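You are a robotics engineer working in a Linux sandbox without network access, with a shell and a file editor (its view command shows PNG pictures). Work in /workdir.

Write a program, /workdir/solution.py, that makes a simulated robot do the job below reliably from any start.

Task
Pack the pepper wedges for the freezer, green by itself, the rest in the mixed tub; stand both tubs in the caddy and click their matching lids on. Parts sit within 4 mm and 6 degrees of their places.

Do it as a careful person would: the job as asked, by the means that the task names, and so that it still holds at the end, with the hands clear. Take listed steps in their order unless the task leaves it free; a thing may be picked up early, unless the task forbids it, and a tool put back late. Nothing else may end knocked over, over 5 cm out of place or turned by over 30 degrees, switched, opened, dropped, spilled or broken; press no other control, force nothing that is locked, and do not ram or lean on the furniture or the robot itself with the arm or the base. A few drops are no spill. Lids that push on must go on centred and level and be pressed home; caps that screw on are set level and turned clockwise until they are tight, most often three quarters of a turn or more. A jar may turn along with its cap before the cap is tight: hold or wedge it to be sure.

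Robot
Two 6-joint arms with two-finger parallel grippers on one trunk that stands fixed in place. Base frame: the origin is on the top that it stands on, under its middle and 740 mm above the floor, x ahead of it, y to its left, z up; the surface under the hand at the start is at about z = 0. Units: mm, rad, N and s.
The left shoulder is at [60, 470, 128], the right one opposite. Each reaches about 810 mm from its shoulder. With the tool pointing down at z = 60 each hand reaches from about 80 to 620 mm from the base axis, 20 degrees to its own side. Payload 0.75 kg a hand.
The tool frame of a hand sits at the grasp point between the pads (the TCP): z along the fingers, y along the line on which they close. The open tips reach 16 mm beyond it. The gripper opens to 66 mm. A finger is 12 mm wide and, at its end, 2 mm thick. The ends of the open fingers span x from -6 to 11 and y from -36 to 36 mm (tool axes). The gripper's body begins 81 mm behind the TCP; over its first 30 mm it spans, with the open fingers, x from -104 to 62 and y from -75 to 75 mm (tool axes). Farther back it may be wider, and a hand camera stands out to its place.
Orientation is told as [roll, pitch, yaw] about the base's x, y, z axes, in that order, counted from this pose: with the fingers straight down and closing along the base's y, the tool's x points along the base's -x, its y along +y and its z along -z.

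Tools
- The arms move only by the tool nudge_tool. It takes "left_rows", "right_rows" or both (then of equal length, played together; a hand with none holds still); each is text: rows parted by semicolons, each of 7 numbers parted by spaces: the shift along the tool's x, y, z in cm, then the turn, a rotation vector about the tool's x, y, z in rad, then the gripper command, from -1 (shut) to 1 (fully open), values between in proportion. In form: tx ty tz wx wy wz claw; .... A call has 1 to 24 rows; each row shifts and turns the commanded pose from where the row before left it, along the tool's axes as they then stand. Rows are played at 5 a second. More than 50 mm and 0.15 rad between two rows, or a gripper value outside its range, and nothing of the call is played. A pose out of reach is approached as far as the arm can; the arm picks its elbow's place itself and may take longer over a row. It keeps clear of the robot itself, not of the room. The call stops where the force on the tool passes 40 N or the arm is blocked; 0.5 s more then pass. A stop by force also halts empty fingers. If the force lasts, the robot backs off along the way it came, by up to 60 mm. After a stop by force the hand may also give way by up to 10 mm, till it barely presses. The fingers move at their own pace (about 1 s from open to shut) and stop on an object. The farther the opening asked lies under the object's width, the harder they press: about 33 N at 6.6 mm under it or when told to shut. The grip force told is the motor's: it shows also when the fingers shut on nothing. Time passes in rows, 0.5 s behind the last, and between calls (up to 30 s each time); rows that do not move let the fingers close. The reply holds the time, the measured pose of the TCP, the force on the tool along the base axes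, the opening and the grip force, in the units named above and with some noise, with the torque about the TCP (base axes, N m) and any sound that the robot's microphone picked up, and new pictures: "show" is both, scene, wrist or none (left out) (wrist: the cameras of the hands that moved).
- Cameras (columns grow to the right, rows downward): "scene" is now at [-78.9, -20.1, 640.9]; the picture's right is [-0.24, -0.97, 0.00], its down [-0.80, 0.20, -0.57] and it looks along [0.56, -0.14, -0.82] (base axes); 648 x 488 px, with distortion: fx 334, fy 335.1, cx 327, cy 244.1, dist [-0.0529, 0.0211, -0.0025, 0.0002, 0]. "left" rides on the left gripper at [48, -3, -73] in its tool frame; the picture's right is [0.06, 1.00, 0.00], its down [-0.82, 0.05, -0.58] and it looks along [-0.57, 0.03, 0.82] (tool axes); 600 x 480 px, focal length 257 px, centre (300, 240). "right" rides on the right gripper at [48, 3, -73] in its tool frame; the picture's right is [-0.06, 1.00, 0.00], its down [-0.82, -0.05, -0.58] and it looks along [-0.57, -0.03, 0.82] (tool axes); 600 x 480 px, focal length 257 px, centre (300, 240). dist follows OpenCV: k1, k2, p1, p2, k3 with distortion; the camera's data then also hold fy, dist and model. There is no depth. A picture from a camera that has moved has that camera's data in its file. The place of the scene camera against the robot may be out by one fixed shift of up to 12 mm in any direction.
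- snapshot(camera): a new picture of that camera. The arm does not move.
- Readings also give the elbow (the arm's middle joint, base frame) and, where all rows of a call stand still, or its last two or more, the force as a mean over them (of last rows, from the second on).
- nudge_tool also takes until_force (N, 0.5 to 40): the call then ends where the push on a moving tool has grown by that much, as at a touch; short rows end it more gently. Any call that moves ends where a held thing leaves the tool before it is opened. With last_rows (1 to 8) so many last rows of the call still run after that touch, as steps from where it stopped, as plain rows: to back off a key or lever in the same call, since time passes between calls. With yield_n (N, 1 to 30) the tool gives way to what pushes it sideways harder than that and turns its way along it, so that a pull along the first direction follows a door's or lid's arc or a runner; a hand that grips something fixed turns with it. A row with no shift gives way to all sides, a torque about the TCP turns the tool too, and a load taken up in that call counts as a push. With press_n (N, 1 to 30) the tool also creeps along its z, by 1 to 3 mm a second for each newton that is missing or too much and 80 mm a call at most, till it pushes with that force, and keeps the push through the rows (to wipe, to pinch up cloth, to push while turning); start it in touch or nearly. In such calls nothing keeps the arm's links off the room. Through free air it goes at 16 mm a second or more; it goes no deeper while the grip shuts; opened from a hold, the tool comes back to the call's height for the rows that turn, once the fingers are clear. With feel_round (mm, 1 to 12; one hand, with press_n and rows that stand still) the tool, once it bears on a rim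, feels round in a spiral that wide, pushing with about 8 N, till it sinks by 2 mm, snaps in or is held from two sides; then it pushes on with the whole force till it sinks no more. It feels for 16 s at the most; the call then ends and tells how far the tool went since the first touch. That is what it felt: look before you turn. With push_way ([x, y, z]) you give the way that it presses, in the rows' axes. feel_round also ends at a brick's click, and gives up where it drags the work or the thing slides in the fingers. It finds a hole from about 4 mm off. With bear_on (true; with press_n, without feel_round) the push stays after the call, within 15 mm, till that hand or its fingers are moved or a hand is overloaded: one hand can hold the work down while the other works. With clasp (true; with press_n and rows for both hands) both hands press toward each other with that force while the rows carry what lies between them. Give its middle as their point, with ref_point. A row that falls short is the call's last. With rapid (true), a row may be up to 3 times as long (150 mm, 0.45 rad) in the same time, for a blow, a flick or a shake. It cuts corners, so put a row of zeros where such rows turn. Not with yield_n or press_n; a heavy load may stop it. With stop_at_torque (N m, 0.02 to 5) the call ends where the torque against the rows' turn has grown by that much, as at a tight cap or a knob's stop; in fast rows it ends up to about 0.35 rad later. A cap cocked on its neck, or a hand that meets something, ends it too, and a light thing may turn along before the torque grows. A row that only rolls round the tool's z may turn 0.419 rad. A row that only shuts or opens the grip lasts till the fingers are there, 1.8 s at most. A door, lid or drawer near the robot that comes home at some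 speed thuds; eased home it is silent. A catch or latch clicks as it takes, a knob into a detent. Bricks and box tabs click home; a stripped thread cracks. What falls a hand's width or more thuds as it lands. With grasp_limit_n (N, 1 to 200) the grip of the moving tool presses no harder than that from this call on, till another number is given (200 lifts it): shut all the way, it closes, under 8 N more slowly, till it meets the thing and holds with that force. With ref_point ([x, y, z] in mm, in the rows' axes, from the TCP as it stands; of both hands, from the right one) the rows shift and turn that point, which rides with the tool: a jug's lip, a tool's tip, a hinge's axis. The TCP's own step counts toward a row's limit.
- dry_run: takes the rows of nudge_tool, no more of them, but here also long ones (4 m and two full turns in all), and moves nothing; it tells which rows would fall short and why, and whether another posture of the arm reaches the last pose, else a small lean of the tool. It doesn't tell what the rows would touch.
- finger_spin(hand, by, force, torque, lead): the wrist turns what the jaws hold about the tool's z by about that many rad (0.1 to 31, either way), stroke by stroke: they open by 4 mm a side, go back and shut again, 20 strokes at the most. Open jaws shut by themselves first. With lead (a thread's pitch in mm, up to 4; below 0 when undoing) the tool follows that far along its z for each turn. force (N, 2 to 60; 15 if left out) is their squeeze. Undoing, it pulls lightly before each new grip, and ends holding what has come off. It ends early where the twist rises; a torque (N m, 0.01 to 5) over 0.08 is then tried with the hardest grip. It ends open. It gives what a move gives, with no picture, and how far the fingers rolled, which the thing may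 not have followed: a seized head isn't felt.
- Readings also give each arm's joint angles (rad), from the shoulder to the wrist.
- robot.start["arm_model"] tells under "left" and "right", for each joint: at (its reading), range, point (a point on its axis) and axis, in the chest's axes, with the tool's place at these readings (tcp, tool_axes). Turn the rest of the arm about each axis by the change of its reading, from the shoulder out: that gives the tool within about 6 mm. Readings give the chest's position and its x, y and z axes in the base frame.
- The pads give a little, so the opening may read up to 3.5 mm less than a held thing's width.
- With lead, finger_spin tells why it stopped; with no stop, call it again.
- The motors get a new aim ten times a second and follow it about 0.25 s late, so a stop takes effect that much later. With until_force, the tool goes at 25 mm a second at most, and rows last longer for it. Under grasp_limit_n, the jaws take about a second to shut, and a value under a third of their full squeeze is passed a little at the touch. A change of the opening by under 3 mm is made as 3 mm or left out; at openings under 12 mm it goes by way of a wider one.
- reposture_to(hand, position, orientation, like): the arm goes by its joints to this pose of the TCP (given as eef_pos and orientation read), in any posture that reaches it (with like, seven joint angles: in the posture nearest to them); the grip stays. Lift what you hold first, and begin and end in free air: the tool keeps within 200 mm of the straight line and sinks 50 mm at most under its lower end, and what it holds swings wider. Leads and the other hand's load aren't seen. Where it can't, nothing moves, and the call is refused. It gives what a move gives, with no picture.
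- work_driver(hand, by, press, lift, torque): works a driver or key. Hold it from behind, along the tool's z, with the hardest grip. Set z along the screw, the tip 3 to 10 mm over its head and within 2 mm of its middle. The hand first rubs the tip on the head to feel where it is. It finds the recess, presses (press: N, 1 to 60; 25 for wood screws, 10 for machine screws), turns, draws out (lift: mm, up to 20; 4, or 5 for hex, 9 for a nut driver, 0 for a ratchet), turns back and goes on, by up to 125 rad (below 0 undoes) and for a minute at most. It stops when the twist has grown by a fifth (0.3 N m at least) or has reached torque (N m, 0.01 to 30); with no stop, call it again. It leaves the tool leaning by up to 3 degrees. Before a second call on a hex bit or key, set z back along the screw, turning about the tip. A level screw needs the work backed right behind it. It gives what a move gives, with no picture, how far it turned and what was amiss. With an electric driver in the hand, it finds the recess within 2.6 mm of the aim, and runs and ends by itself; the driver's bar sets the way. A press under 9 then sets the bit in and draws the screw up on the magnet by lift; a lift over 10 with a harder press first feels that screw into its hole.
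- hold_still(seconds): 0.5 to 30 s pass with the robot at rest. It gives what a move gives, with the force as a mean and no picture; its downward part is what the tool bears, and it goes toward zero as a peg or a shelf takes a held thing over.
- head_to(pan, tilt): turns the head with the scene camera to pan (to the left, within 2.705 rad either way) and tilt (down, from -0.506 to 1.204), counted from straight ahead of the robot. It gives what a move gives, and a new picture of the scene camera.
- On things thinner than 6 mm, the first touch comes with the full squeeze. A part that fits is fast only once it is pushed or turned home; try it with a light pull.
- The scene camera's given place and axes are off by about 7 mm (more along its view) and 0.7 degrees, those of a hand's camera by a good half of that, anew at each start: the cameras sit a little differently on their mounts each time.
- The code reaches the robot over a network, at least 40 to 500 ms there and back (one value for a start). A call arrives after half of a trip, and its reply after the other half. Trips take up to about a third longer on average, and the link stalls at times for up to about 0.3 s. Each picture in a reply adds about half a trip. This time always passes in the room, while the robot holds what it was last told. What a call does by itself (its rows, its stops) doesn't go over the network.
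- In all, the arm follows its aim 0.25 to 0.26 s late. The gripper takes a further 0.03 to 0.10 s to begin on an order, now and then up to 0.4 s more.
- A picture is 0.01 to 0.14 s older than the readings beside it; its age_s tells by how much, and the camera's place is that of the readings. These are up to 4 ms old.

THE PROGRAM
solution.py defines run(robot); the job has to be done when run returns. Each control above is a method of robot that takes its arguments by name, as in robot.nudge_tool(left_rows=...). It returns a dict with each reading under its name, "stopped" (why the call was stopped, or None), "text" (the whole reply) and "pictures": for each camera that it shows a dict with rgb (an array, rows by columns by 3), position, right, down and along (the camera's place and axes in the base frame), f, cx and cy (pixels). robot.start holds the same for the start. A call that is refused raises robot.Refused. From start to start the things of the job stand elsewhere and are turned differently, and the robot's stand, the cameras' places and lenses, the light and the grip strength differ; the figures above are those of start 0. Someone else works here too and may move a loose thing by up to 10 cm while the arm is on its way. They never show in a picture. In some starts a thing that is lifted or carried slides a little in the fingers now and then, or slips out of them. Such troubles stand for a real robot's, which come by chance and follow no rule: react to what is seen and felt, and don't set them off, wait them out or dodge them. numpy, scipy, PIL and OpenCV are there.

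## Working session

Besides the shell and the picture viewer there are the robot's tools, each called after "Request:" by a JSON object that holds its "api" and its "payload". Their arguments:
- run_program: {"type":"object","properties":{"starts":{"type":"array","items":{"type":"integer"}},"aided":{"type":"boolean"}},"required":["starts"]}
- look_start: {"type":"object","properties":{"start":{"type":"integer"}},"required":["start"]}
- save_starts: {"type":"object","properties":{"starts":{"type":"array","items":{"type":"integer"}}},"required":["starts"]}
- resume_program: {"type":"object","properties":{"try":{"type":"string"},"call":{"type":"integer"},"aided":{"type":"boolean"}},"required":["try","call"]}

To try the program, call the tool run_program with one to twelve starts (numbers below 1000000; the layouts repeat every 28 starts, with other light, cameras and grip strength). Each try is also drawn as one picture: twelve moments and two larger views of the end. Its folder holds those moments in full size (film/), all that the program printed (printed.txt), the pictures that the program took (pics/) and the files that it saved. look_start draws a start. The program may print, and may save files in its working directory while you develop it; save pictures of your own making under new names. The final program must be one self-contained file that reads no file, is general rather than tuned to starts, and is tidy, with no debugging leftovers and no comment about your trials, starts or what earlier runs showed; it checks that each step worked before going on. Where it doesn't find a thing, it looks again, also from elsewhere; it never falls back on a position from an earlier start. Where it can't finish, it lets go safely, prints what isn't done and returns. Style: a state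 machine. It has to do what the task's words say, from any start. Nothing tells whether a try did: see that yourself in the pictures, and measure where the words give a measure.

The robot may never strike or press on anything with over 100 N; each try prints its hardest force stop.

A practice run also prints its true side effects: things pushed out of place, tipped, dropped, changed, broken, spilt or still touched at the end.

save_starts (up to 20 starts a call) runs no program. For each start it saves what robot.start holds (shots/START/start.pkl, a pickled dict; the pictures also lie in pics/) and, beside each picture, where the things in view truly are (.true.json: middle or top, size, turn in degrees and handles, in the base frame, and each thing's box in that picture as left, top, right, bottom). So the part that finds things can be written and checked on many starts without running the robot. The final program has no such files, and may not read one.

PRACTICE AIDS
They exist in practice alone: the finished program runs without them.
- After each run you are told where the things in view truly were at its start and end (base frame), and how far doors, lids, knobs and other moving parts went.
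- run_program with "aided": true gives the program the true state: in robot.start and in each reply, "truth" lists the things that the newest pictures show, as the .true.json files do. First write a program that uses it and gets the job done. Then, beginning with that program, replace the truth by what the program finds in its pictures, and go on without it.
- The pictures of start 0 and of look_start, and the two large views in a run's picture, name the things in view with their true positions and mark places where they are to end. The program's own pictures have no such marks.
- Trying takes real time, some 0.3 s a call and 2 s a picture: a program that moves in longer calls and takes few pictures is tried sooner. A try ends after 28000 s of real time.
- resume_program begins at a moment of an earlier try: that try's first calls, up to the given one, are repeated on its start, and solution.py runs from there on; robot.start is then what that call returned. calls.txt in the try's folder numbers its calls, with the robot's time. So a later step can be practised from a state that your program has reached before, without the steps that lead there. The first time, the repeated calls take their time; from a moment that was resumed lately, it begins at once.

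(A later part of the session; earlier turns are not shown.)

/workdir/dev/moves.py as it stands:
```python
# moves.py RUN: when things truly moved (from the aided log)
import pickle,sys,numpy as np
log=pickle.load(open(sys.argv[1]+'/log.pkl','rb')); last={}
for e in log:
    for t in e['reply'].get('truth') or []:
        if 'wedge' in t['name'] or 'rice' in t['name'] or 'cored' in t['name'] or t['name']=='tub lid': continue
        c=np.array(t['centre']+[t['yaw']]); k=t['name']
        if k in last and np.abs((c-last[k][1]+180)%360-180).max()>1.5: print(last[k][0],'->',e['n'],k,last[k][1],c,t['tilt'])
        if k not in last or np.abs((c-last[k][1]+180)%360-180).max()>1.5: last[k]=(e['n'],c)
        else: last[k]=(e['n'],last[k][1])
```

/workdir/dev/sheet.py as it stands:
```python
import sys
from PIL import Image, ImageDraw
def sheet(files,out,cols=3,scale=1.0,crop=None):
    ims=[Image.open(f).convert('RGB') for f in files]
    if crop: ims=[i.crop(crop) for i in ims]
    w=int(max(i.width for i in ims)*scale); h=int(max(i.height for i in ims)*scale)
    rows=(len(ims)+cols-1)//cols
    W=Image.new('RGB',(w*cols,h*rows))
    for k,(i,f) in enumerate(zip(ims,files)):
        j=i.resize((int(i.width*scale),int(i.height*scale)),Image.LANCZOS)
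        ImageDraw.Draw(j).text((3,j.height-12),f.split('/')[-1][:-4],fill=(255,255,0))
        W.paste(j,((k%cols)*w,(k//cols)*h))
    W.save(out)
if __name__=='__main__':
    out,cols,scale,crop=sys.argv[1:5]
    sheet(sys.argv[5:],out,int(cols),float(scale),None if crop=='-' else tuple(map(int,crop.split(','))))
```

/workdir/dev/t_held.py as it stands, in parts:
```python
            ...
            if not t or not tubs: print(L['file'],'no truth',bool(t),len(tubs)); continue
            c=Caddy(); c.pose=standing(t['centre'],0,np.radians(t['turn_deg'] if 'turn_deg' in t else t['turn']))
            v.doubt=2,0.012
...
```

```bash
cd /workdir && sed -i "s/t\['turn_deg'\] if 'turn_deg' in t else t\['turn'\]/t['yaw']/" dev/t_held.py && python3 dev/t_held.py runs/016_*
```

```text
016_start0/pics/218_right.png caddy [ 1.88 -0.85  0.33] shown 0.54 matched 0.42 plate n 39 m 0.94 [0.19 0.24] | tub [ 1.48 -1.28 -0.02] 0.53 0.47 lean 2.0
016_start0/pics/242_right.png caddy [ 2.07 -6.98 -1.  ] shown 0.44 matched 0.49 plate n 33 m 1.00 [0.22 0.19] | tub [ 2.79 -3.11  0.06] 0.52 0.49 lean 2.2
016_start13/pics/231_right.png caddy [ 0.84 -1.43  0.01] shown 0.57 matched 0.54 plate n 53 m 0.94 [0.18 0.11] | tub [ 1.05 -2.27 -1.64] 0.61 0.44 lean 2.1
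016_start13/pics/256_right.png caddy [ 2.54 -0.9  -1.06] shown 0.51 matched 0.38 plate n 23 m 0.95 [0.25 0.12] | tub [ 1.02 -1.06  0.22] 0.56 0.64 lean 1.8
016_start13/pics/281_right.png caddy [ 2.91 -1.15 -1.24] shown 0.52 matched 0.36 plate n 24 m 0.94 [0.23 0.12] | tub [ 0.94 -1.   -0.32] 0.59 0.61 lean 1.4
016_start13/pics/303_right.png caddy [ 2.88 -1.46 -1.04] shown 0.52 matched 0.41 plate n 23 m 0.95 [0.23 0.12] | tub [ 1.7  -0.87  0.22] 0.59 0.57 lean 1.3
016_start13/pics/326_right.png caddy [ 0.02 -0.05 -0.86] shown 0.40 matched 0.34 plate n 28 m 0.94 [0.22 0.14] | tub [ 2.42 -0.81  0.61] 0.56 0.58 lean 1.3
016_start13/pics/350_right.png caddy [ 2.31 -1.66  0.19] shown 0.51 matched 0.39 plate n 24 m 0.67 [0.26 0.13] | tub [1.47 0.1  0.81] 0.58 0.59 lean 1.1
016_start13/pics/375_right.png caddy [ 3.24 -1.33 -1.07] shown 0.51 matched 0.45 plate n 23 m 0.96 [0.2  0.12] | tub [ 1.61 -0.55 -0.51] 0.59 0.58 lean 1.2
016_start17/pics/191_right.png caddy [-5.05 -2.74  0.99] shown 0.47 matched 0.44 plate n 31 m 0.88 [0.28 0.24] | tub [-3.   -2.8  -0.65] 0.56 0.35 lean 5.4
016_start17/pics/216_right.png caddy [ 7.4  -1.47  0.02] shown 0.72 matched 0.37 plate n 51 m 0.76 [0.1  0.19] | tub [ 1.2   0.33 -1.16] 0.53 0.28 lean 5.3
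016_start17/pics/240_right.png caddy [ 7.3  -1.52 -0.49] shown 0.71 matched 0.32 plate n 50 m 0.79 [0.11 0.19] | tub [ 0.42  2.47 -4.62] 0.55 0.37 lean 4.0
016_start17/pics/262_right.png caddy [ 7.33 -1.48 -0.3 ] shown 0.73 matched 0.34 plate n 51 m 0.80 [0.11 0.21] | tub [2.87 0.38 0.43] 0.57 0.50 lean 0.8
016_start17/pics/284_right.png caddy [ 7.71 -1.64  0.72] shown 0.71 matched 0.30 plate n 50 m 0.80 [0.12 0.2 ] | tub [ 4.19 -0.98  1.25] 0.58 0.49 lean 5.4
016_start17/pics/307_right.png caddy [ 7.81 -1.48 -0.64] shown 0.70 matched 0.35 plate n 50 m 0.81 [0.11 0.21] | tub [ 1.61  2.   -3.72] 0.55 0.32 lean 5.0
016_start17/pics/330_right.png caddy [ 7.78 -1.59 -0.48] shown 0.71 matched 0.35 plate n 51 m 0.80 [0.1 0.2] | tub [ 3.19  0.17 -0.19] 0.54 0.55 lean 0.5
016_start2/pics/309_right.png caddy [-3.56  2.9   0.45] shown 0.68 matched 0.46 plate n 18 m 0.83 [0.11 0.1 ] | tub [-1.37  2.73  1.66] 0.47 0.37 lean 3.5
016_start2/pics/334_right.png caddy [-3.63  2.77  0.55] shown 0.68 matched 0.41 plate n 19 m 0.84 [0.1 0.1] | tub [ 1.62 -0.68  2.26] 0.47 0.27 lean 0.6
016_start2/pics/359_right.png caddy [-4.19  2.03  0.72] shown 0.69 matched 0.43 plate n 21 m 0.81 [0.1  0.09] | tub [ 6.66 -2.54  5.39] 0.47 0.35 lean 5.9
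016_start20/pics/246_right.png caddy [ 1.26 -5.13  0.06] shown 0.75 matched 0.50 plate n 50 m 0.89 [0.14 0.07] | tub [ 1.75 -2.89  1.51] 0.54 0.55 lean 0.9
016_start20/pics/248_right.png caddy [ 2.3  -5.78  0.94] shown 0.60 matched 0.55 plate n 53 m 0.88 [0.14 0.1 ] | tub [ 4.06 -4.22  1.26] 0.54 0.55 lean 0.7
016_start20/pics/271_right.png caddy [ 2.54 -2.52 -0.37] shown 0.53 matched 0.41 plate n 37 m 0.93 [0.16 0.21] | tub [ 3.28 -3.75  1.72] 0.53 0.46 lean 1.2
016_start20/pics/293_right.png caddy [ 2.62 -2.62 -0.01] shown 0.54 matched 0.43 plate n 38 m 0.94 [0.17 0.22] | tub [ 2.82 -2.81  0.96] 0.53 0.47 lean 0.8
016_start4/pics/235_right.png caddy [ 2.96  5.03 -0.92] shown 0.46 matched 0.37 plate n 31 m 0.87 [0.32 0.24] | tub [ 1.14  4.59 -0.92] 0.46 0.52 lean 2.0
016_start4/pics/258_right.png caddy [ 1.42  0.14 -0.02] shown 0.51 matched 0.42 plate n 16 m 0.94 [0.14 0.15] | tub [-0.65  1.03 -3.63] 0.43 0.28 lean 4.3
016_start4/pics/284_right.png caddy [ 1.4   0.53 -0.15] shown 0.51 matched 0.42 plate n 15 m 1.00 [0.15 0.17] | tub [-0.21  1.01 -1.24] 0.39 0.37 lean 0.8
016_start4/pics/313_right.png caddy [ 1.87  0.34 -0.51] shown 0.51 matched 0.45 plate n 16 m 1.00 [0.14 0.18] | tub [-0.26  0.69 -4.12] 0.42 0.28 lean 5.1
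016_start4/pics/336_right.png caddy [ 1.66  0.63 -0.12] shown 0.51 matched 0.42 plate n 16 m 0.88 [0.16 0.19] | tub [ 0.18  0.87 -1.28] 0.39 0.31 lean 0.9
```

View /workdir/tmp/a.png

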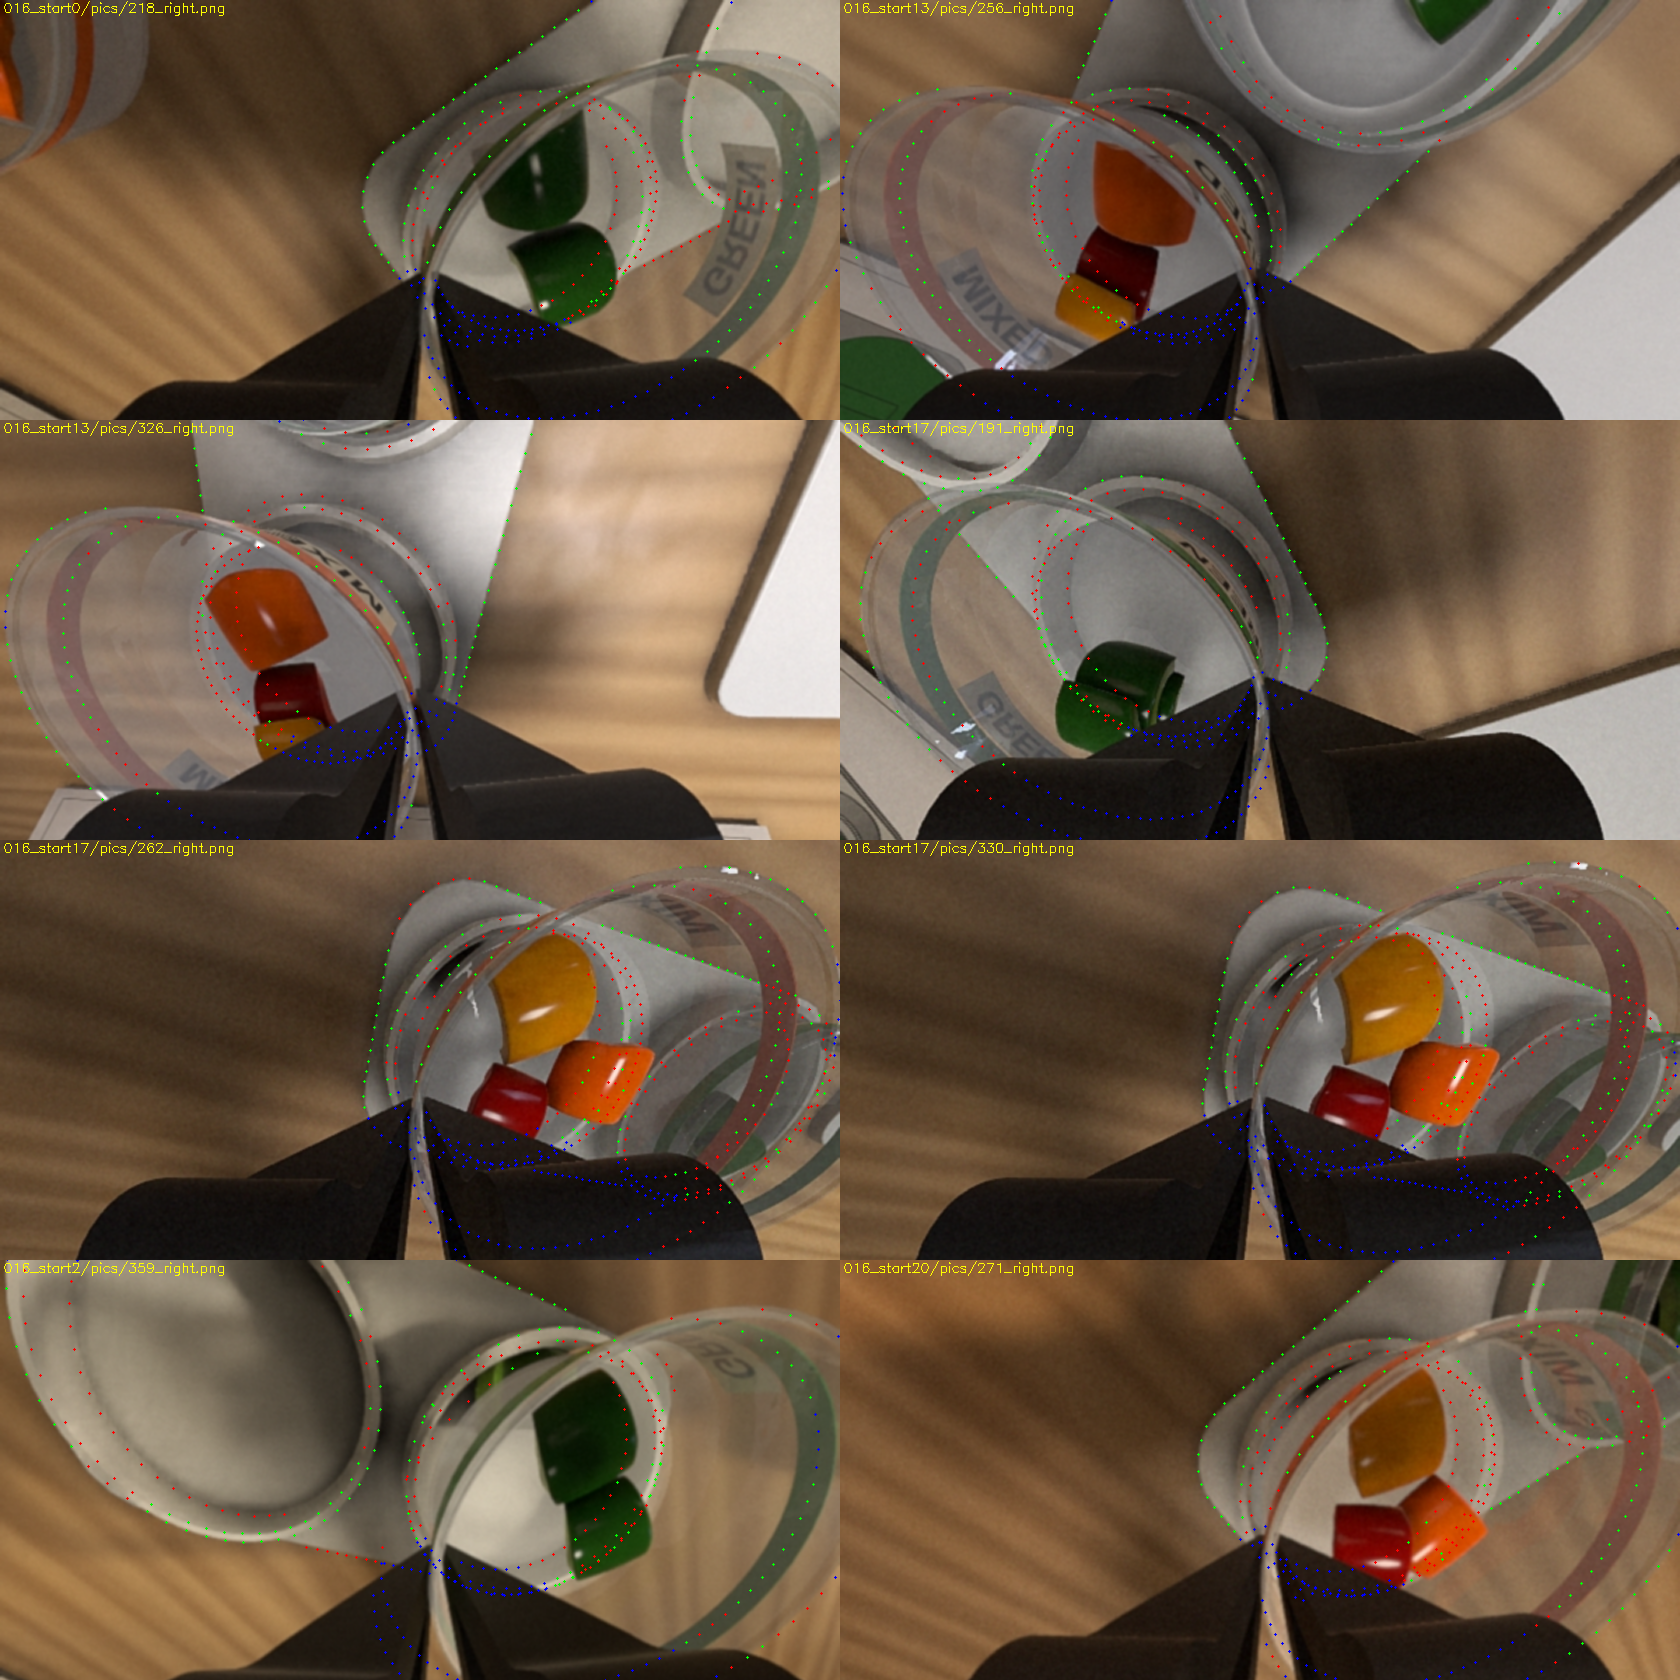

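```bash
cd /workdir && awk '/^\[(2[0-9]|3[0-9])\]/{p=1} p' runs/016_start2/trace.txt | head -75 | cut -c1-190; for r in runs/016_*; do echo $r; python3 dev/moves.py $r | head -20; done
```

```text
[22] t=40 drop_wedge right 
     23 to [ 393.6 -343.4  125. ] 2 miss [-0.6 -2.2 -1.6] 0.9 lean 0 tw -0.0 F [12.5, 5.4, -0.2]
     level tilt [-3.8  1.   0. ] rise -0.7 trust 5 merit 0.38
     sight mixed tub True [ 395.7 -345.     0. ] [ 2.7 -2. ] merit 0.38 
     25 to [ 379.8 -351.    83. ] 1 miss [-2.1 -0.  -2.6] 0.6 lean 0 tw 0.0 F [2.6, -0.3, 5.7]
     26 to [ 379.8 -351.    45. ] 1 miss [-2.6 -0.1 -2.7] 0.8 lean 0 tw 0.0 F [1.1, -0.3, 5.5]
     grip (39.1,) 38.9
     28 to [ 377.6 -349.9  121.5] 1 miss [-1.  -0.7 -0.4] 0.4 lean 1 tw 0.0 F [-0.2, -0.4, -8.4]
     level tilt [-3.6  1.5  0. ] rise -0.8 trust 5 merit 0.43
     sight mixed tub True [ 393.3 -348.3    0.1] [ 1.3 -2.3] merit 0.43 
[29] t=52 pick_wedge right ('green', array([240.1,  80.1,  19.5]))
     30 to [240.1  80.1 105. ] 2 miss [ 0.  -2.5 -3.6] 0.6 lean 12 tw -0.0 F [-7.7, -21.5, -4.0]
     level tilt [-2.   1.7  0. ] rise -3.9 trust 9 merit 0.68
     wedge [234.9  79.8  16.9] axis z 0.0 crown z 1.0 misfit 0.6 (array([-2.1,  4.8, -1.1]), [10.0, 25.0])
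     32 to [233.7  77.5  71.7] 2 miss [1.3 1.1 0.1] 0.3 lean 6 tw 0.1 F [-6.8, -20.1, -1.7]
     level tilt [-1.9  1.4  0. ] rise -4.2 trust 5 merit 0.66
     wedge [234.6  79.2  16.9] axis z 0.0 crown z 1.0 misfit 0.5 (array([-2.4,  4.2, -1.1]), [10.0, 25.0])
     34 to [234.1  79.   50.8] 1 miss [ 0.4  2.6 -0.9] 0.4 lean 6 tw 0.1 F [1.9, 4.9, 5.1]
     35 to [234.6  80.6  33.9] 1 miss [-1.2 -2.1 -7.7] 0.6 lean 6 tw 0.1 F [1.7, 4.7, 5.2]
     36 to [234.7  81.   29.9] 1 miss [-1.3 -2.5 -4.2] 0.6 lean 6 tw 0.1 F [-6.8, -21.0, -0.7]
     grip (0, 6) 32.6
     38 to [233.1  79.3  56.1] 1 miss [ 0.3 -0.3 -0.5] 0.2 lean 5 tw 0.1 F [-1.2, -1.5, -6.9]
[38] t=67 drop_wedge right 
   ! 39 nudge_tool stopped in row 12 (right hand): the held thing left the tool; the commanded pose is now the measured one None
Setback: the right hand stopped in row 12 (right hand): the held thing left the tool; the commanded pose is now the measured one
[39] t=71 recover right 
     grip (0,) 0.0
[40] t=72 survey right 
     41 to [ 280. -490.  260.] 2 miss [ 0.2  2.2 -1. ] 0.7 lean 0 tw 0.1 F [-7.1, 2.4, -8.5]
     wedges [('g', 430, 36, 1), ('m', 385, 99, 3), ('g', 335, 157, 5), ('g', 215, -99, 1), ('m', 172, 104, 5)] leaflets [array([ 490.5, -118.9]), array([490.1, 539.2])]
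[42] t=76 pick_wedge right ('green', array([214.8, -99.3,  12. ]))
     43 to [214.8 -99.3 105. ] 2 miss [-0.2 -1.4 -2.4] 0.7 lean 0 tw -0.0 F [-4.3, -11.7, -1.1]
     wedge [208.6 -98.6  16.2] axis z -0.5 crown z 0.9 misfit 0.7 (array([-4.4,  1.4,  5.2]), [-1.0, 23.0])
     45 to [206.2 -96.8  66.5] 2 miss [ 0.3 -0.1 -3.3] 0.3 lean 0 tw 1.2 F [2.3, 2.3, 5.6]
     wedge [210.5 -98.8  16. ] axis z 0.0 crown z 0.9 misfit 0.8 (array([-2.5,  1.2,  5. ]), [-1.0, 23.0])
     47 to [208.9 -97.7  45.5] 1 miss [-0.2 -1.5 -3.5] 0.4 lean 0 tw 1.3 F [-0.5, 2.0, 6.3]
     48 to [208.9 -97.7  28.5] 1 miss [1.3 0.8 9.1] 0.9 lean 0 tw 1.3 F [-0.7, 2.4, 28.4]
   ! 49 nudge_tool stopped in row 4 (right hand): the force on the tool passed its limit at 47 N (the readings are from after the stop); the commanded pose is now the measured one None
Setback: the right hand stopped in row 4 (right hand): the force on the tool passed its limit at 47 N (the readings are from after the stop); the commanded pose is now the measured one
[49] t=88 recover right 
     grip (50.5,) 50.3
     51 to [210.3 -97.1  95.2] 1 miss [-0.5 -1.5 -1.5] 0.5 lean 1 tw 1.3 F [-0.4, -1.0, -8.3]
[51] t=91 survey right 
     53 to [ 280. -490.  260.] 2 miss [-2.4  1.8 -2.2] 0.6 lean 0 tw 0.1 F [-6.8, 0.5, -6.4]
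     wedges [('g', 430, 36, 1), ('m', 385, 99, 3), ('g', 335, 157, 5), ('g', 214, -100, 2), ('m', 172, 104, 5)] leaflets [array([ 490.5, -118.9]), array([490.1, 539.2])]
[54] t=98 pick_wedge right ('green', array([214. , -99.6,  12. ]))
     55 to [214.  -99.6 105. ] 2 miss [ 2.3  0.2 -1. ] 0.7 lean 0 tw 0.9 F [-4.8, -11.9, -1.2]
     wedge [209.5 -98.8  16. ] axis z 0.0 crown z 0.9 misfit 0.8 (array([-2.5,  1.2,  5. ]), [-1.0, 23.0])
     57 to [207.9 -97.7  66.5] 2 miss [ 2.7  0.1 -1.7] 0.2 lean 0 tw 1.3 F [1.9, 2.9, 6.1]
     wedge [209.5 -99.2  16. ] axis z 0.0 crown z 0.9 misfit 0.8 (array([-2.5,  0.8,  5. ]), [-1.0, 23.0])
     59 to [207.9 -98.1  45.5] 1 miss [-1.2 -0.6 -2.7] 0.5 lean 0 tw 1.3 F [2.0, 2.2, 5.3]
     60 to [207.9 -98.1  28.5] 1 miss [0.2 2.2 9. ] 0.8 lean 0 tw 1.3 F [0.1, 2.0, 28.5]
   ! 61 nudge_tool stopped in row 4 (right hand): the force on the tool passed its limit at 46 N (the readings are from after the stop); the commanded pose is now the measured one None
Setback: the right hand stopped in row 4 (right hand): the force on the tool passed its limit at 46 N (the readings are from after the stop); the commanded pose is now the measured one
[61] t=111 recover right 
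     grip (50.5,) 50.3
     63 to [208.  -96.3  95.4] 1 miss [-0.  -1.2 -1. ] 0.1 lean 1 tw 1.3 F [0.3, -1.0, -8.0]
[63] t=114 survey right 
     65 to [ 280. -490.  260.] 2 miss [ 0.8  2.3 -4.1] 0.6 lean 0 tw 0.1 F [-6.5, 2.3, -8.3]
     wedges [('g', 430, 36, 1), ('m', 385, 99, 3), ('g', 335, 157, 5), ('g', 213, -100, 1), ('m', 172, 104, 5)] leaflets [array([ 490.4, -118.9]), array([490.1, 539.2])]
[66] t=122 pick_wedge right ('green', array([ 213.4, -100.1,   12. ]))
     67 to [ 213.4 -100.1  105. ] 2 miss [ 3.6 -1.1 -0.4] 0.3 lean 0 tw -1.5 F [-4.9, -12.3, -1.1]
     wedge [212.5 -99.7  10.9] axis z 0.0 crown z 1.0 misfit 0.8 (array([ 0.5,  1.3, -0.1]), [-1.0, 23.0])
     70 to [210.  -98.   66.5] 2 miss [-1.2  1.3 -2.5] 0.4 lean 0 tw 1.3 F [0.2, -3.1, 1.8]
     wedge [208.7 -99.7  16. ] axis z 0.0 crown z 0.9 misfit 0.9 (array([-3.3,  1.3,  5. ]), [-1.0, 23.0])
     72 to [207.1 -98.5  45.5] 1 miss [-1.9 -1.3 -3.8] 0.6 lean 0 tw 1.3 F [0.9, 2.9, 5.6]
     73 to [207.1 -98.5  28.5] 1 miss [-0.3  1.4  9.1] 0.6 lean 0 tw 1.3 F [-1.4, 0.4, 24.6]
   ! 74 nudge_tool stopped in row 5 (right hand): the force on the tool passed its limit at 48 N (the readings are from after the stop); the commanded pose is now the measured one None
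Setback: the right hand stopped in row 5 (right hand): the force on the tool passed its limit at 48 N (the readings are from after the stop); the commanded pose is now the measured one
[74] t=138 recover right 
     grip (49.4,) 49.6
     76 to [207.2 -96.9  95.2] 1 miss [ 0.5  0.5 -1.1] 0.5 lean 1 tw 1.3 F [-0.9, -0.9, -8.2]
[76] t=142 survey right 
     78 to [ 280. -490.  260.] 2 miss [-0.9  0.7 -1.9] 0.8 lean 0 tw 0.1 F [-6.7, 2.5, -9.1]
     wedges [('g', 430, 36, 1), ('m', 385, 99, 3), ('g', 335, 157, 5), ('g', 213, -98, 1), ('m', 172, 104, 5)] leaflets [array([ 490.5, -118.9]), array([490.1, 539.2])]
runs/016_start0
117 -> 118 green pepper tub [ 156. -266.   27.   61.] [ 153. -269.   27.   58.] 0
118 -> 119 green pepper tub [ 153. -269.   27.   58.] [ 152. -272.   27.   58.] 0
164 -> 165 mixed pepper tub [ 327. -264.   27. -104.] [ 326. -267.   27. -103.] 0
179 -> 180 green pepper tub [ 152. -272.   27.   58.] [ 154. -273.   56.   57.] 0
180 -> 181 green pepper tub [ 154. -273.   56.   57.] [ 222. -121.   67.   72.] 1
182 -> 183 green pepper tub [ 222. -121.   67.   72.] [ 223. -114.   53.   72.] 1
183 -> 184 green pepper tub [ 223. -114.   53.   72.] [ 222. -113.   32.   72.] 1
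200 -> 201 mixed pepper tub [ 326. -267.   27. -103.] [ 326. -270.   28. -103.] 1
201 -> 202 mixed pepper tub [ 326. -270.   28. -103.] [ 326. -270.   58. -103.] 2
202 -> 203 mixed pepper tub [ 326. -270.   58. -103.] [ 111. -114.   67. -103.] 1
204 -> 205 mixed pepper tub [ 111. -114.   67. -103.] [ 108. -112.   54. -103.] 2
205 -> 206 mixed pepper tub [ 108. -112.   54. -103.] [ 107. -112.   33. -103.] 2
207 -> 208 mixed pepper tub [ 107. -112.   33. -103.] [ 107. -112.   31. -103.] 0
255 -> 256 green pepper tub [ 222. -113.   32.   72.] [ 225. -109.   31.   72.] 0
256 -> 257 green pepper tub [ 225. -109.   31.   72.] [ 222. -114.   31.   72.] 0
257 -> 258 freezer caddy [ 166. -111.   11.  180.] [ 166. -113.   11.  180.] 0
258 -> 259 freezer caddy [ 166. -113.   11.  180.] [ 166. -115.   11.  179.] 0
258 -> 259 green pepper tub [ 222. -114.   31.   72.] [ 222. -118.   31.   71.] 0
258 -> 259 mixed pepper tub [ 107. -112.   31. -103.] [ 107. -114.   31. -104.] 0
202 -> 263 leaflet [ 572. -102.  133.  -92.] [582. 539. 133. -90.] 0
runs/016_start13
19 -> 20 small white chopping board [289. 109.   5. -91.] [290. 111.   5. -90.] 0
20 -> 21 small white chopping board [290. 111.   5. -90.] [291. 113.   5. -90.] 0
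21 -> 22 small white chopping board [291. 113.   5. -90.] [288. 116.   5. -90.] 0
176 -> 177 mixed pepper tub [ 246. -296.   27.  -97.] [ 246. -298.   27.  -97.] 0
177 -> 178 mixed pepper tub [ 246. -298.   27.  -97.] [ 243. -301.   27.  -97.] 0
190 -> 191 green pepper tub [  88. -228.   27.  -87.] [  86. -231.   28.  -82.] 1
191 -> 192 green pepper tub [  86. -231.   28.  -82.] [  87. -230.   59.  -83.] 1
192 -> 193 green pepper tub [  87. -230.   59.  -83.] [265. -94.  64. -98.] 2
194 -> 195 green pepper tub [265. -94.  64. -98.] [265. -91.  57. -98.] 0
195 -> 196 green pepper tub [265. -91.  57. -98.] [266. -90.  34. -98.] 0
196 -> 197 green pepper tub [266. -90.  34. -98.] [267. -90.  31. -98.] 1
205 -> 207 leaflet [ 567. -122.  133.  -90.] [582. 539. 133. -90.] 0
212 -> 213 mixed pepper tub [ 243. -301.   27.  -97.] [ 241. -303.   27. -101.] 0
213 -> 214 mixed pepper tub [ 241. -303.   27. -101.] [ 241. -304.   58. -101.] 0
214 -> 215 mixed pepper tub [ 241. -304.   58. -101.] [ 372. -127.   96. -131.] 2
208 -> 215 leaflet [582. 539. 133. -90.] [ 567. -122.  133.  -90.] 0
215 -> 216 mixed pepper tub [ 372. -127.   96. -131.] [ 375. -118.   61. -131.] 2
218 -> 219 mixed pepper tub [ 375. -118.   61. -131.] [ 308. -218.   66. -100.] 0
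219 -> 220 mixed pepper tub [ 308. -218.   66. -100.] [ 308. -218.   59. -100.] 0
221 -> 222 mixed pepper tub [ 308. -218.   59. -100.] [ 309. -219.   29. -100.] 3
runs/016_start17
26 -> 27 small white chopping board [262.  84.   5. -93.] [265.  84.   5. -93.] 0
32 -> 33 mixed pepper tub [ 444. -379.   27.  -99.] [ 443. -381.   27.  -99.] 0
80 -> 81 green pepper tub [ 244. -322.   27.   95.] [ 246. -322.   27.   94.] 0
141 -> 142 mixed pepper tub [ 443. -381.   27.  -99.] [ 444. -385.   27. -103.] 0
155 -> 156 green pepper tub [ 246. -322.   27.   94.] [ 247. -323.   27.   92.] 0
156 -> 157 green pepper tub [ 247. -323.   27.   92.] [ 247. -325.   58.   91.] 0
157 -> 158 green pepper tub [ 247. -325.   58.   91.] [377. -97.  60.  91.] 1
159 -> 160 green pepper tub [377. -97.  60.  91.] [ 373. -100.   52.   91.] 1
160 -> 161 green pepper tub [ 373. -100.   52.   91.] [ 376. -101.   52.   91.] 0
161 -> 162 green pepper tub [ 376. -101.   52.   91.] [ 377. -100.   35.   91.] 0
162 -> 163 green pepper tub [ 377. -100.   35.   91.] [376. -99.  32.  91.] 1
178 -> 179 mixed pepper tub [ 444. -385.   27. -103.] [ 445. -388.   29. -105.] 3
179 -> 180 mixed pepper tub [ 445. -388.   29. -105.] [ 445. -388.   59. -105.] 2
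180 -> 181 mixed pepper tub [ 445. -388.   59. -105.] [ 372. -215.   69.  -75.] 2
183 -> 184 mixed pepper tub [ 372. -215.   69.  -75.] [ 405. -326.   61.  -90.] 4
185 -> 186 mixed pepper tub [ 405. -326.   61.  -90.] [ 406. -331.   32.  -90.] 3
186 -> 187 mixed pepper tub [ 406. -331.   32.  -90.] [ 407. -330.   30.  -89.] 4
187 -> 188 mixed pepper tub [ 407. -330.   30.  -89.] [ 407. -330.   27.  -90.] 0
200 -> 201 mixed pepper tub [ 407. -330.   27.  -90.] [ 409. -332.   29.  -91.] 2
201 -> 202 mixed pepper tub [ 409. -332.   29.  -91.] [ 410. -332.   58.  -92.] 2
runs/016_start2
26 -> 27 mixed pepper tub [ 393. -343.   27.  -89.] [ 392. -346.   27.  -88.] 0
47 -> 48 freezer caddy [ 257. -121.   11.  130.] [ 258. -118.   11.  130.] 0
49 -> 50 freezer caddy [ 258. -118.   11.  130.] [ 257. -120.   11.  130.] 0
59 -> 60 freezer caddy [ 257. -120.   11.  130.] [ 258. -118.   11.  130.] 0
61 -> 62 freezer caddy [ 258. -118.   11.  130.] [ 256. -120.   11.  131.] 0
72 -> 73 freezer caddy [ 256. -120.   11.  131.] [ 258. -117.   11.  131.] 0
73 -> 74 freezer caddy [ 258. -117.   11.  131.] [ 259. -115.   11.  131.] 0
74 -> 75 freezer caddy [ 259. -115.   11.  131.] [ 257. -118.   11.  131.] 0
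86 -> 87 freezer caddy [ 257. -118.   11.  131.] [ 257. -115.   11.  131.] 0
87 -> 88 freezer caddy [ 257. -115.   11.  131.] [ 255. -118.   11.  132.] 0
88 -> 89 freezer caddy [ 255. -118.   11.  132.] [ 255. -120.   11.  132.] 0
98 -> 99 freezer caddy [ 255. -120.   11.  132.] [ 255. -118.   11.  132.] 0
100 -> 101 freezer caddy [ 255. -118.   11.  132.] [ 255. -120.   11.  133.] 0
173 -> 174 green pepper tub [ 252. -317.   27.  -83.] [ 255. -316.   27.  -86.] 0
205 -> 206 mixed pepper tub [ 392. -346.   27.  -88.] [ 396. -347.   27.  -92.] 0
266 -> 267 green pepper tub [ 255. -316.   27.  -86.] [ 257. -317.   29.  -88.] 3
267 -> 268 green pepper tub [ 257. -317.   29.  -88.] [ 258. -318.   60.  -88.] 2
268 -> 269 green pepper tub [ 258. -318.   60.  -88.] [218. -83.  66. -43.] 2
270 -> 271 green pepper tub [218. -83.  66. -43.] [214. -80.  56. -43.] 1
271 -> 272 green pepper tub [214. -80.  56. -43.] [216. -78.  45. -43.] 5
runs/016_start20
47 -> 48 small white chopping board [331. 101.   5. -96.] [335.  97.   5. -97.] 0
128 -> 129 mixed pepper tub [ 389. -267.   27.  -89.] [ 388. -269.   28.  -88.] 1
190 -> 191 mixed pepper tub [ 388. -269.   28.  -88.] [ 389. -272.   27.  -90.] 0
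193 -> 195 leaflet [579. -84. 133. -88.] [582. 539. 133. -90.] 0
205 -> 206 green pepper tub [ 236. -292.   27.  -78.] [ 237. -292.   59.  -77.] 2
206 -> 207 green pepper tub [ 237. -292.   59.  -77.] [ 115. -110.   64.  -33.] 1
208 -> 209 green pepper tub [ 115. -110.   64.  -33.] [ 112. -107.   64.  -62.] 0
210 -> 211 green pepper tub [ 112. -107.   64.  -62.] [ 114. -107.   54.  -62.] 1
211 -> 212 green pepper tub [ 114. -107.   54.  -62.] [ 113. -106.   34.  -62.] 1
212 -> 213 green pepper tub [ 113. -106.   34.  -62.] [ 113. -106.   32.  -62.] 1
198 -> 222 leaflet [582. 539. 133. -90.] [579. -84. 133. -88.] 0
228 -> 229 mixed pepper tub [ 389. -272.   27.  -90.] [ 388. -272.   29.  -90.] 3
229 -> 230 mixed pepper tub [ 388. -272.   29.  -90.] [ 387. -273.   57.  -90.] 3
230 -> 231 mixed pepper tub [ 387. -273.   57.  -90.] [ 224. -135.   66.  -60.] 1
233 -> 234 mixed pepper tub [ 224. -135.   66.  -60.] [ 328. -199.   66.  -75.] 3
235 -> 236 mixed pepper tub [ 328. -199.   66.  -75.] [ 327. -197.   34.  -75.] 2
236 -> 237 mixed pepper tub [ 327. -197.   34.  -75.] [ 327. -197.   29.  -75.] 2
237 -> 238 mixed pepper tub [ 327. -197.   29.  -75.] [ 328. -197.   27.  -75.] 0
250 -> 251 mixed pepper tub [ 328. -197.   27.  -75.] [ 327. -198.   29.  -74.] 2
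251 -> 252 mixed pepper tub [ 327. -198.   29.  -74.] [ 328. -199.   58.  -74.] 2
runs/016_start4
67 -> 68 small white chopping board [387.  93.   5. -88.] [386.  96.   5. -89.] 0
119 -> 120 mixed pepper tub [ 328. -337.   27.  175.] [ 330. -339.   27.  173.] 0
134 -> 135 mixed pepper tub [ 330. -339.   27.  173.] [ 332. -339.   27.  171.] 0
150 -> 151 mixed pepper tub [ 332. -339.   27.  171.] [ 335. -340.   27.  169.] 0
165 -> 166 green pepper tub [ 179. -336.   27.   23.] [ 181. -335.   27.   21.] 0
181 -> 182 green pepper tub [ 181. -335.   27.   21.] [ 181. -338.   27.   23.] 0
195 -> 196 green pepper tub [ 181. -338.   27.   23.] [ 184. -337.   27.   25.] 0
196 -> 197 green pepper tub [ 184. -337.   27.   25.] [ 183. -338.   55.   25.] 1
197 -> 198 green pepper tub [ 183. -338.   55.   25.] [357. -68.  64.   9.] 2
200 -> 201 green pepper tub [357. -68.  64.   9.] [214.   8.  64. 114.] 0
202 -> 203 green pepper tub [214.   8.  64. 114.] [215.   4.  33. 114.] 3
203 -> 204 green pepper tub [215.   4.  33. 114.] [216.   5.  28. 114.] 1
217 -> 218 green pepper tub [216.   5.  28. 114.] [218.   4.  27. 114.] 0
218 -> 219 green pepper tub [218.   4.  27. 114.] [217.   3.  51. 114.] 1
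219 -> 220 green pepper tub [217.   3.  51. 114.] [359. -65.  66. 100.] 1
222 -> 223 green pepper tub [359. -65.  66. 100.] [ 439. -280.   63.   69.] 3
225 -> 226 green pepper tub [ 439. -280.   63.   69.] [ 448. -302.   63.   69.] 3
227 -> 228 green pepper tub [ 448. -302.   63.   69.] [ 451. -295.   34.   69.] 5
228 -> 229 green pepper tub [ 451. -295.   34.   69.] [ 450. -295.   31.   70.] 5
229 -> 230 green pepper tub [ 450. -295.   31.   70.] [ 452. -295.   27.   69.] 0
```

```bash
cd /workdir && python3 dev/sheet.py tmp/a.png 4 0.7 - $(ls runs/016_start2/pics/*.png | awk -F/ '{n=substr($NF,1,3)+0; if(n>=36 && n<=95) print}' | head -12)
```

```text
(no output)
```

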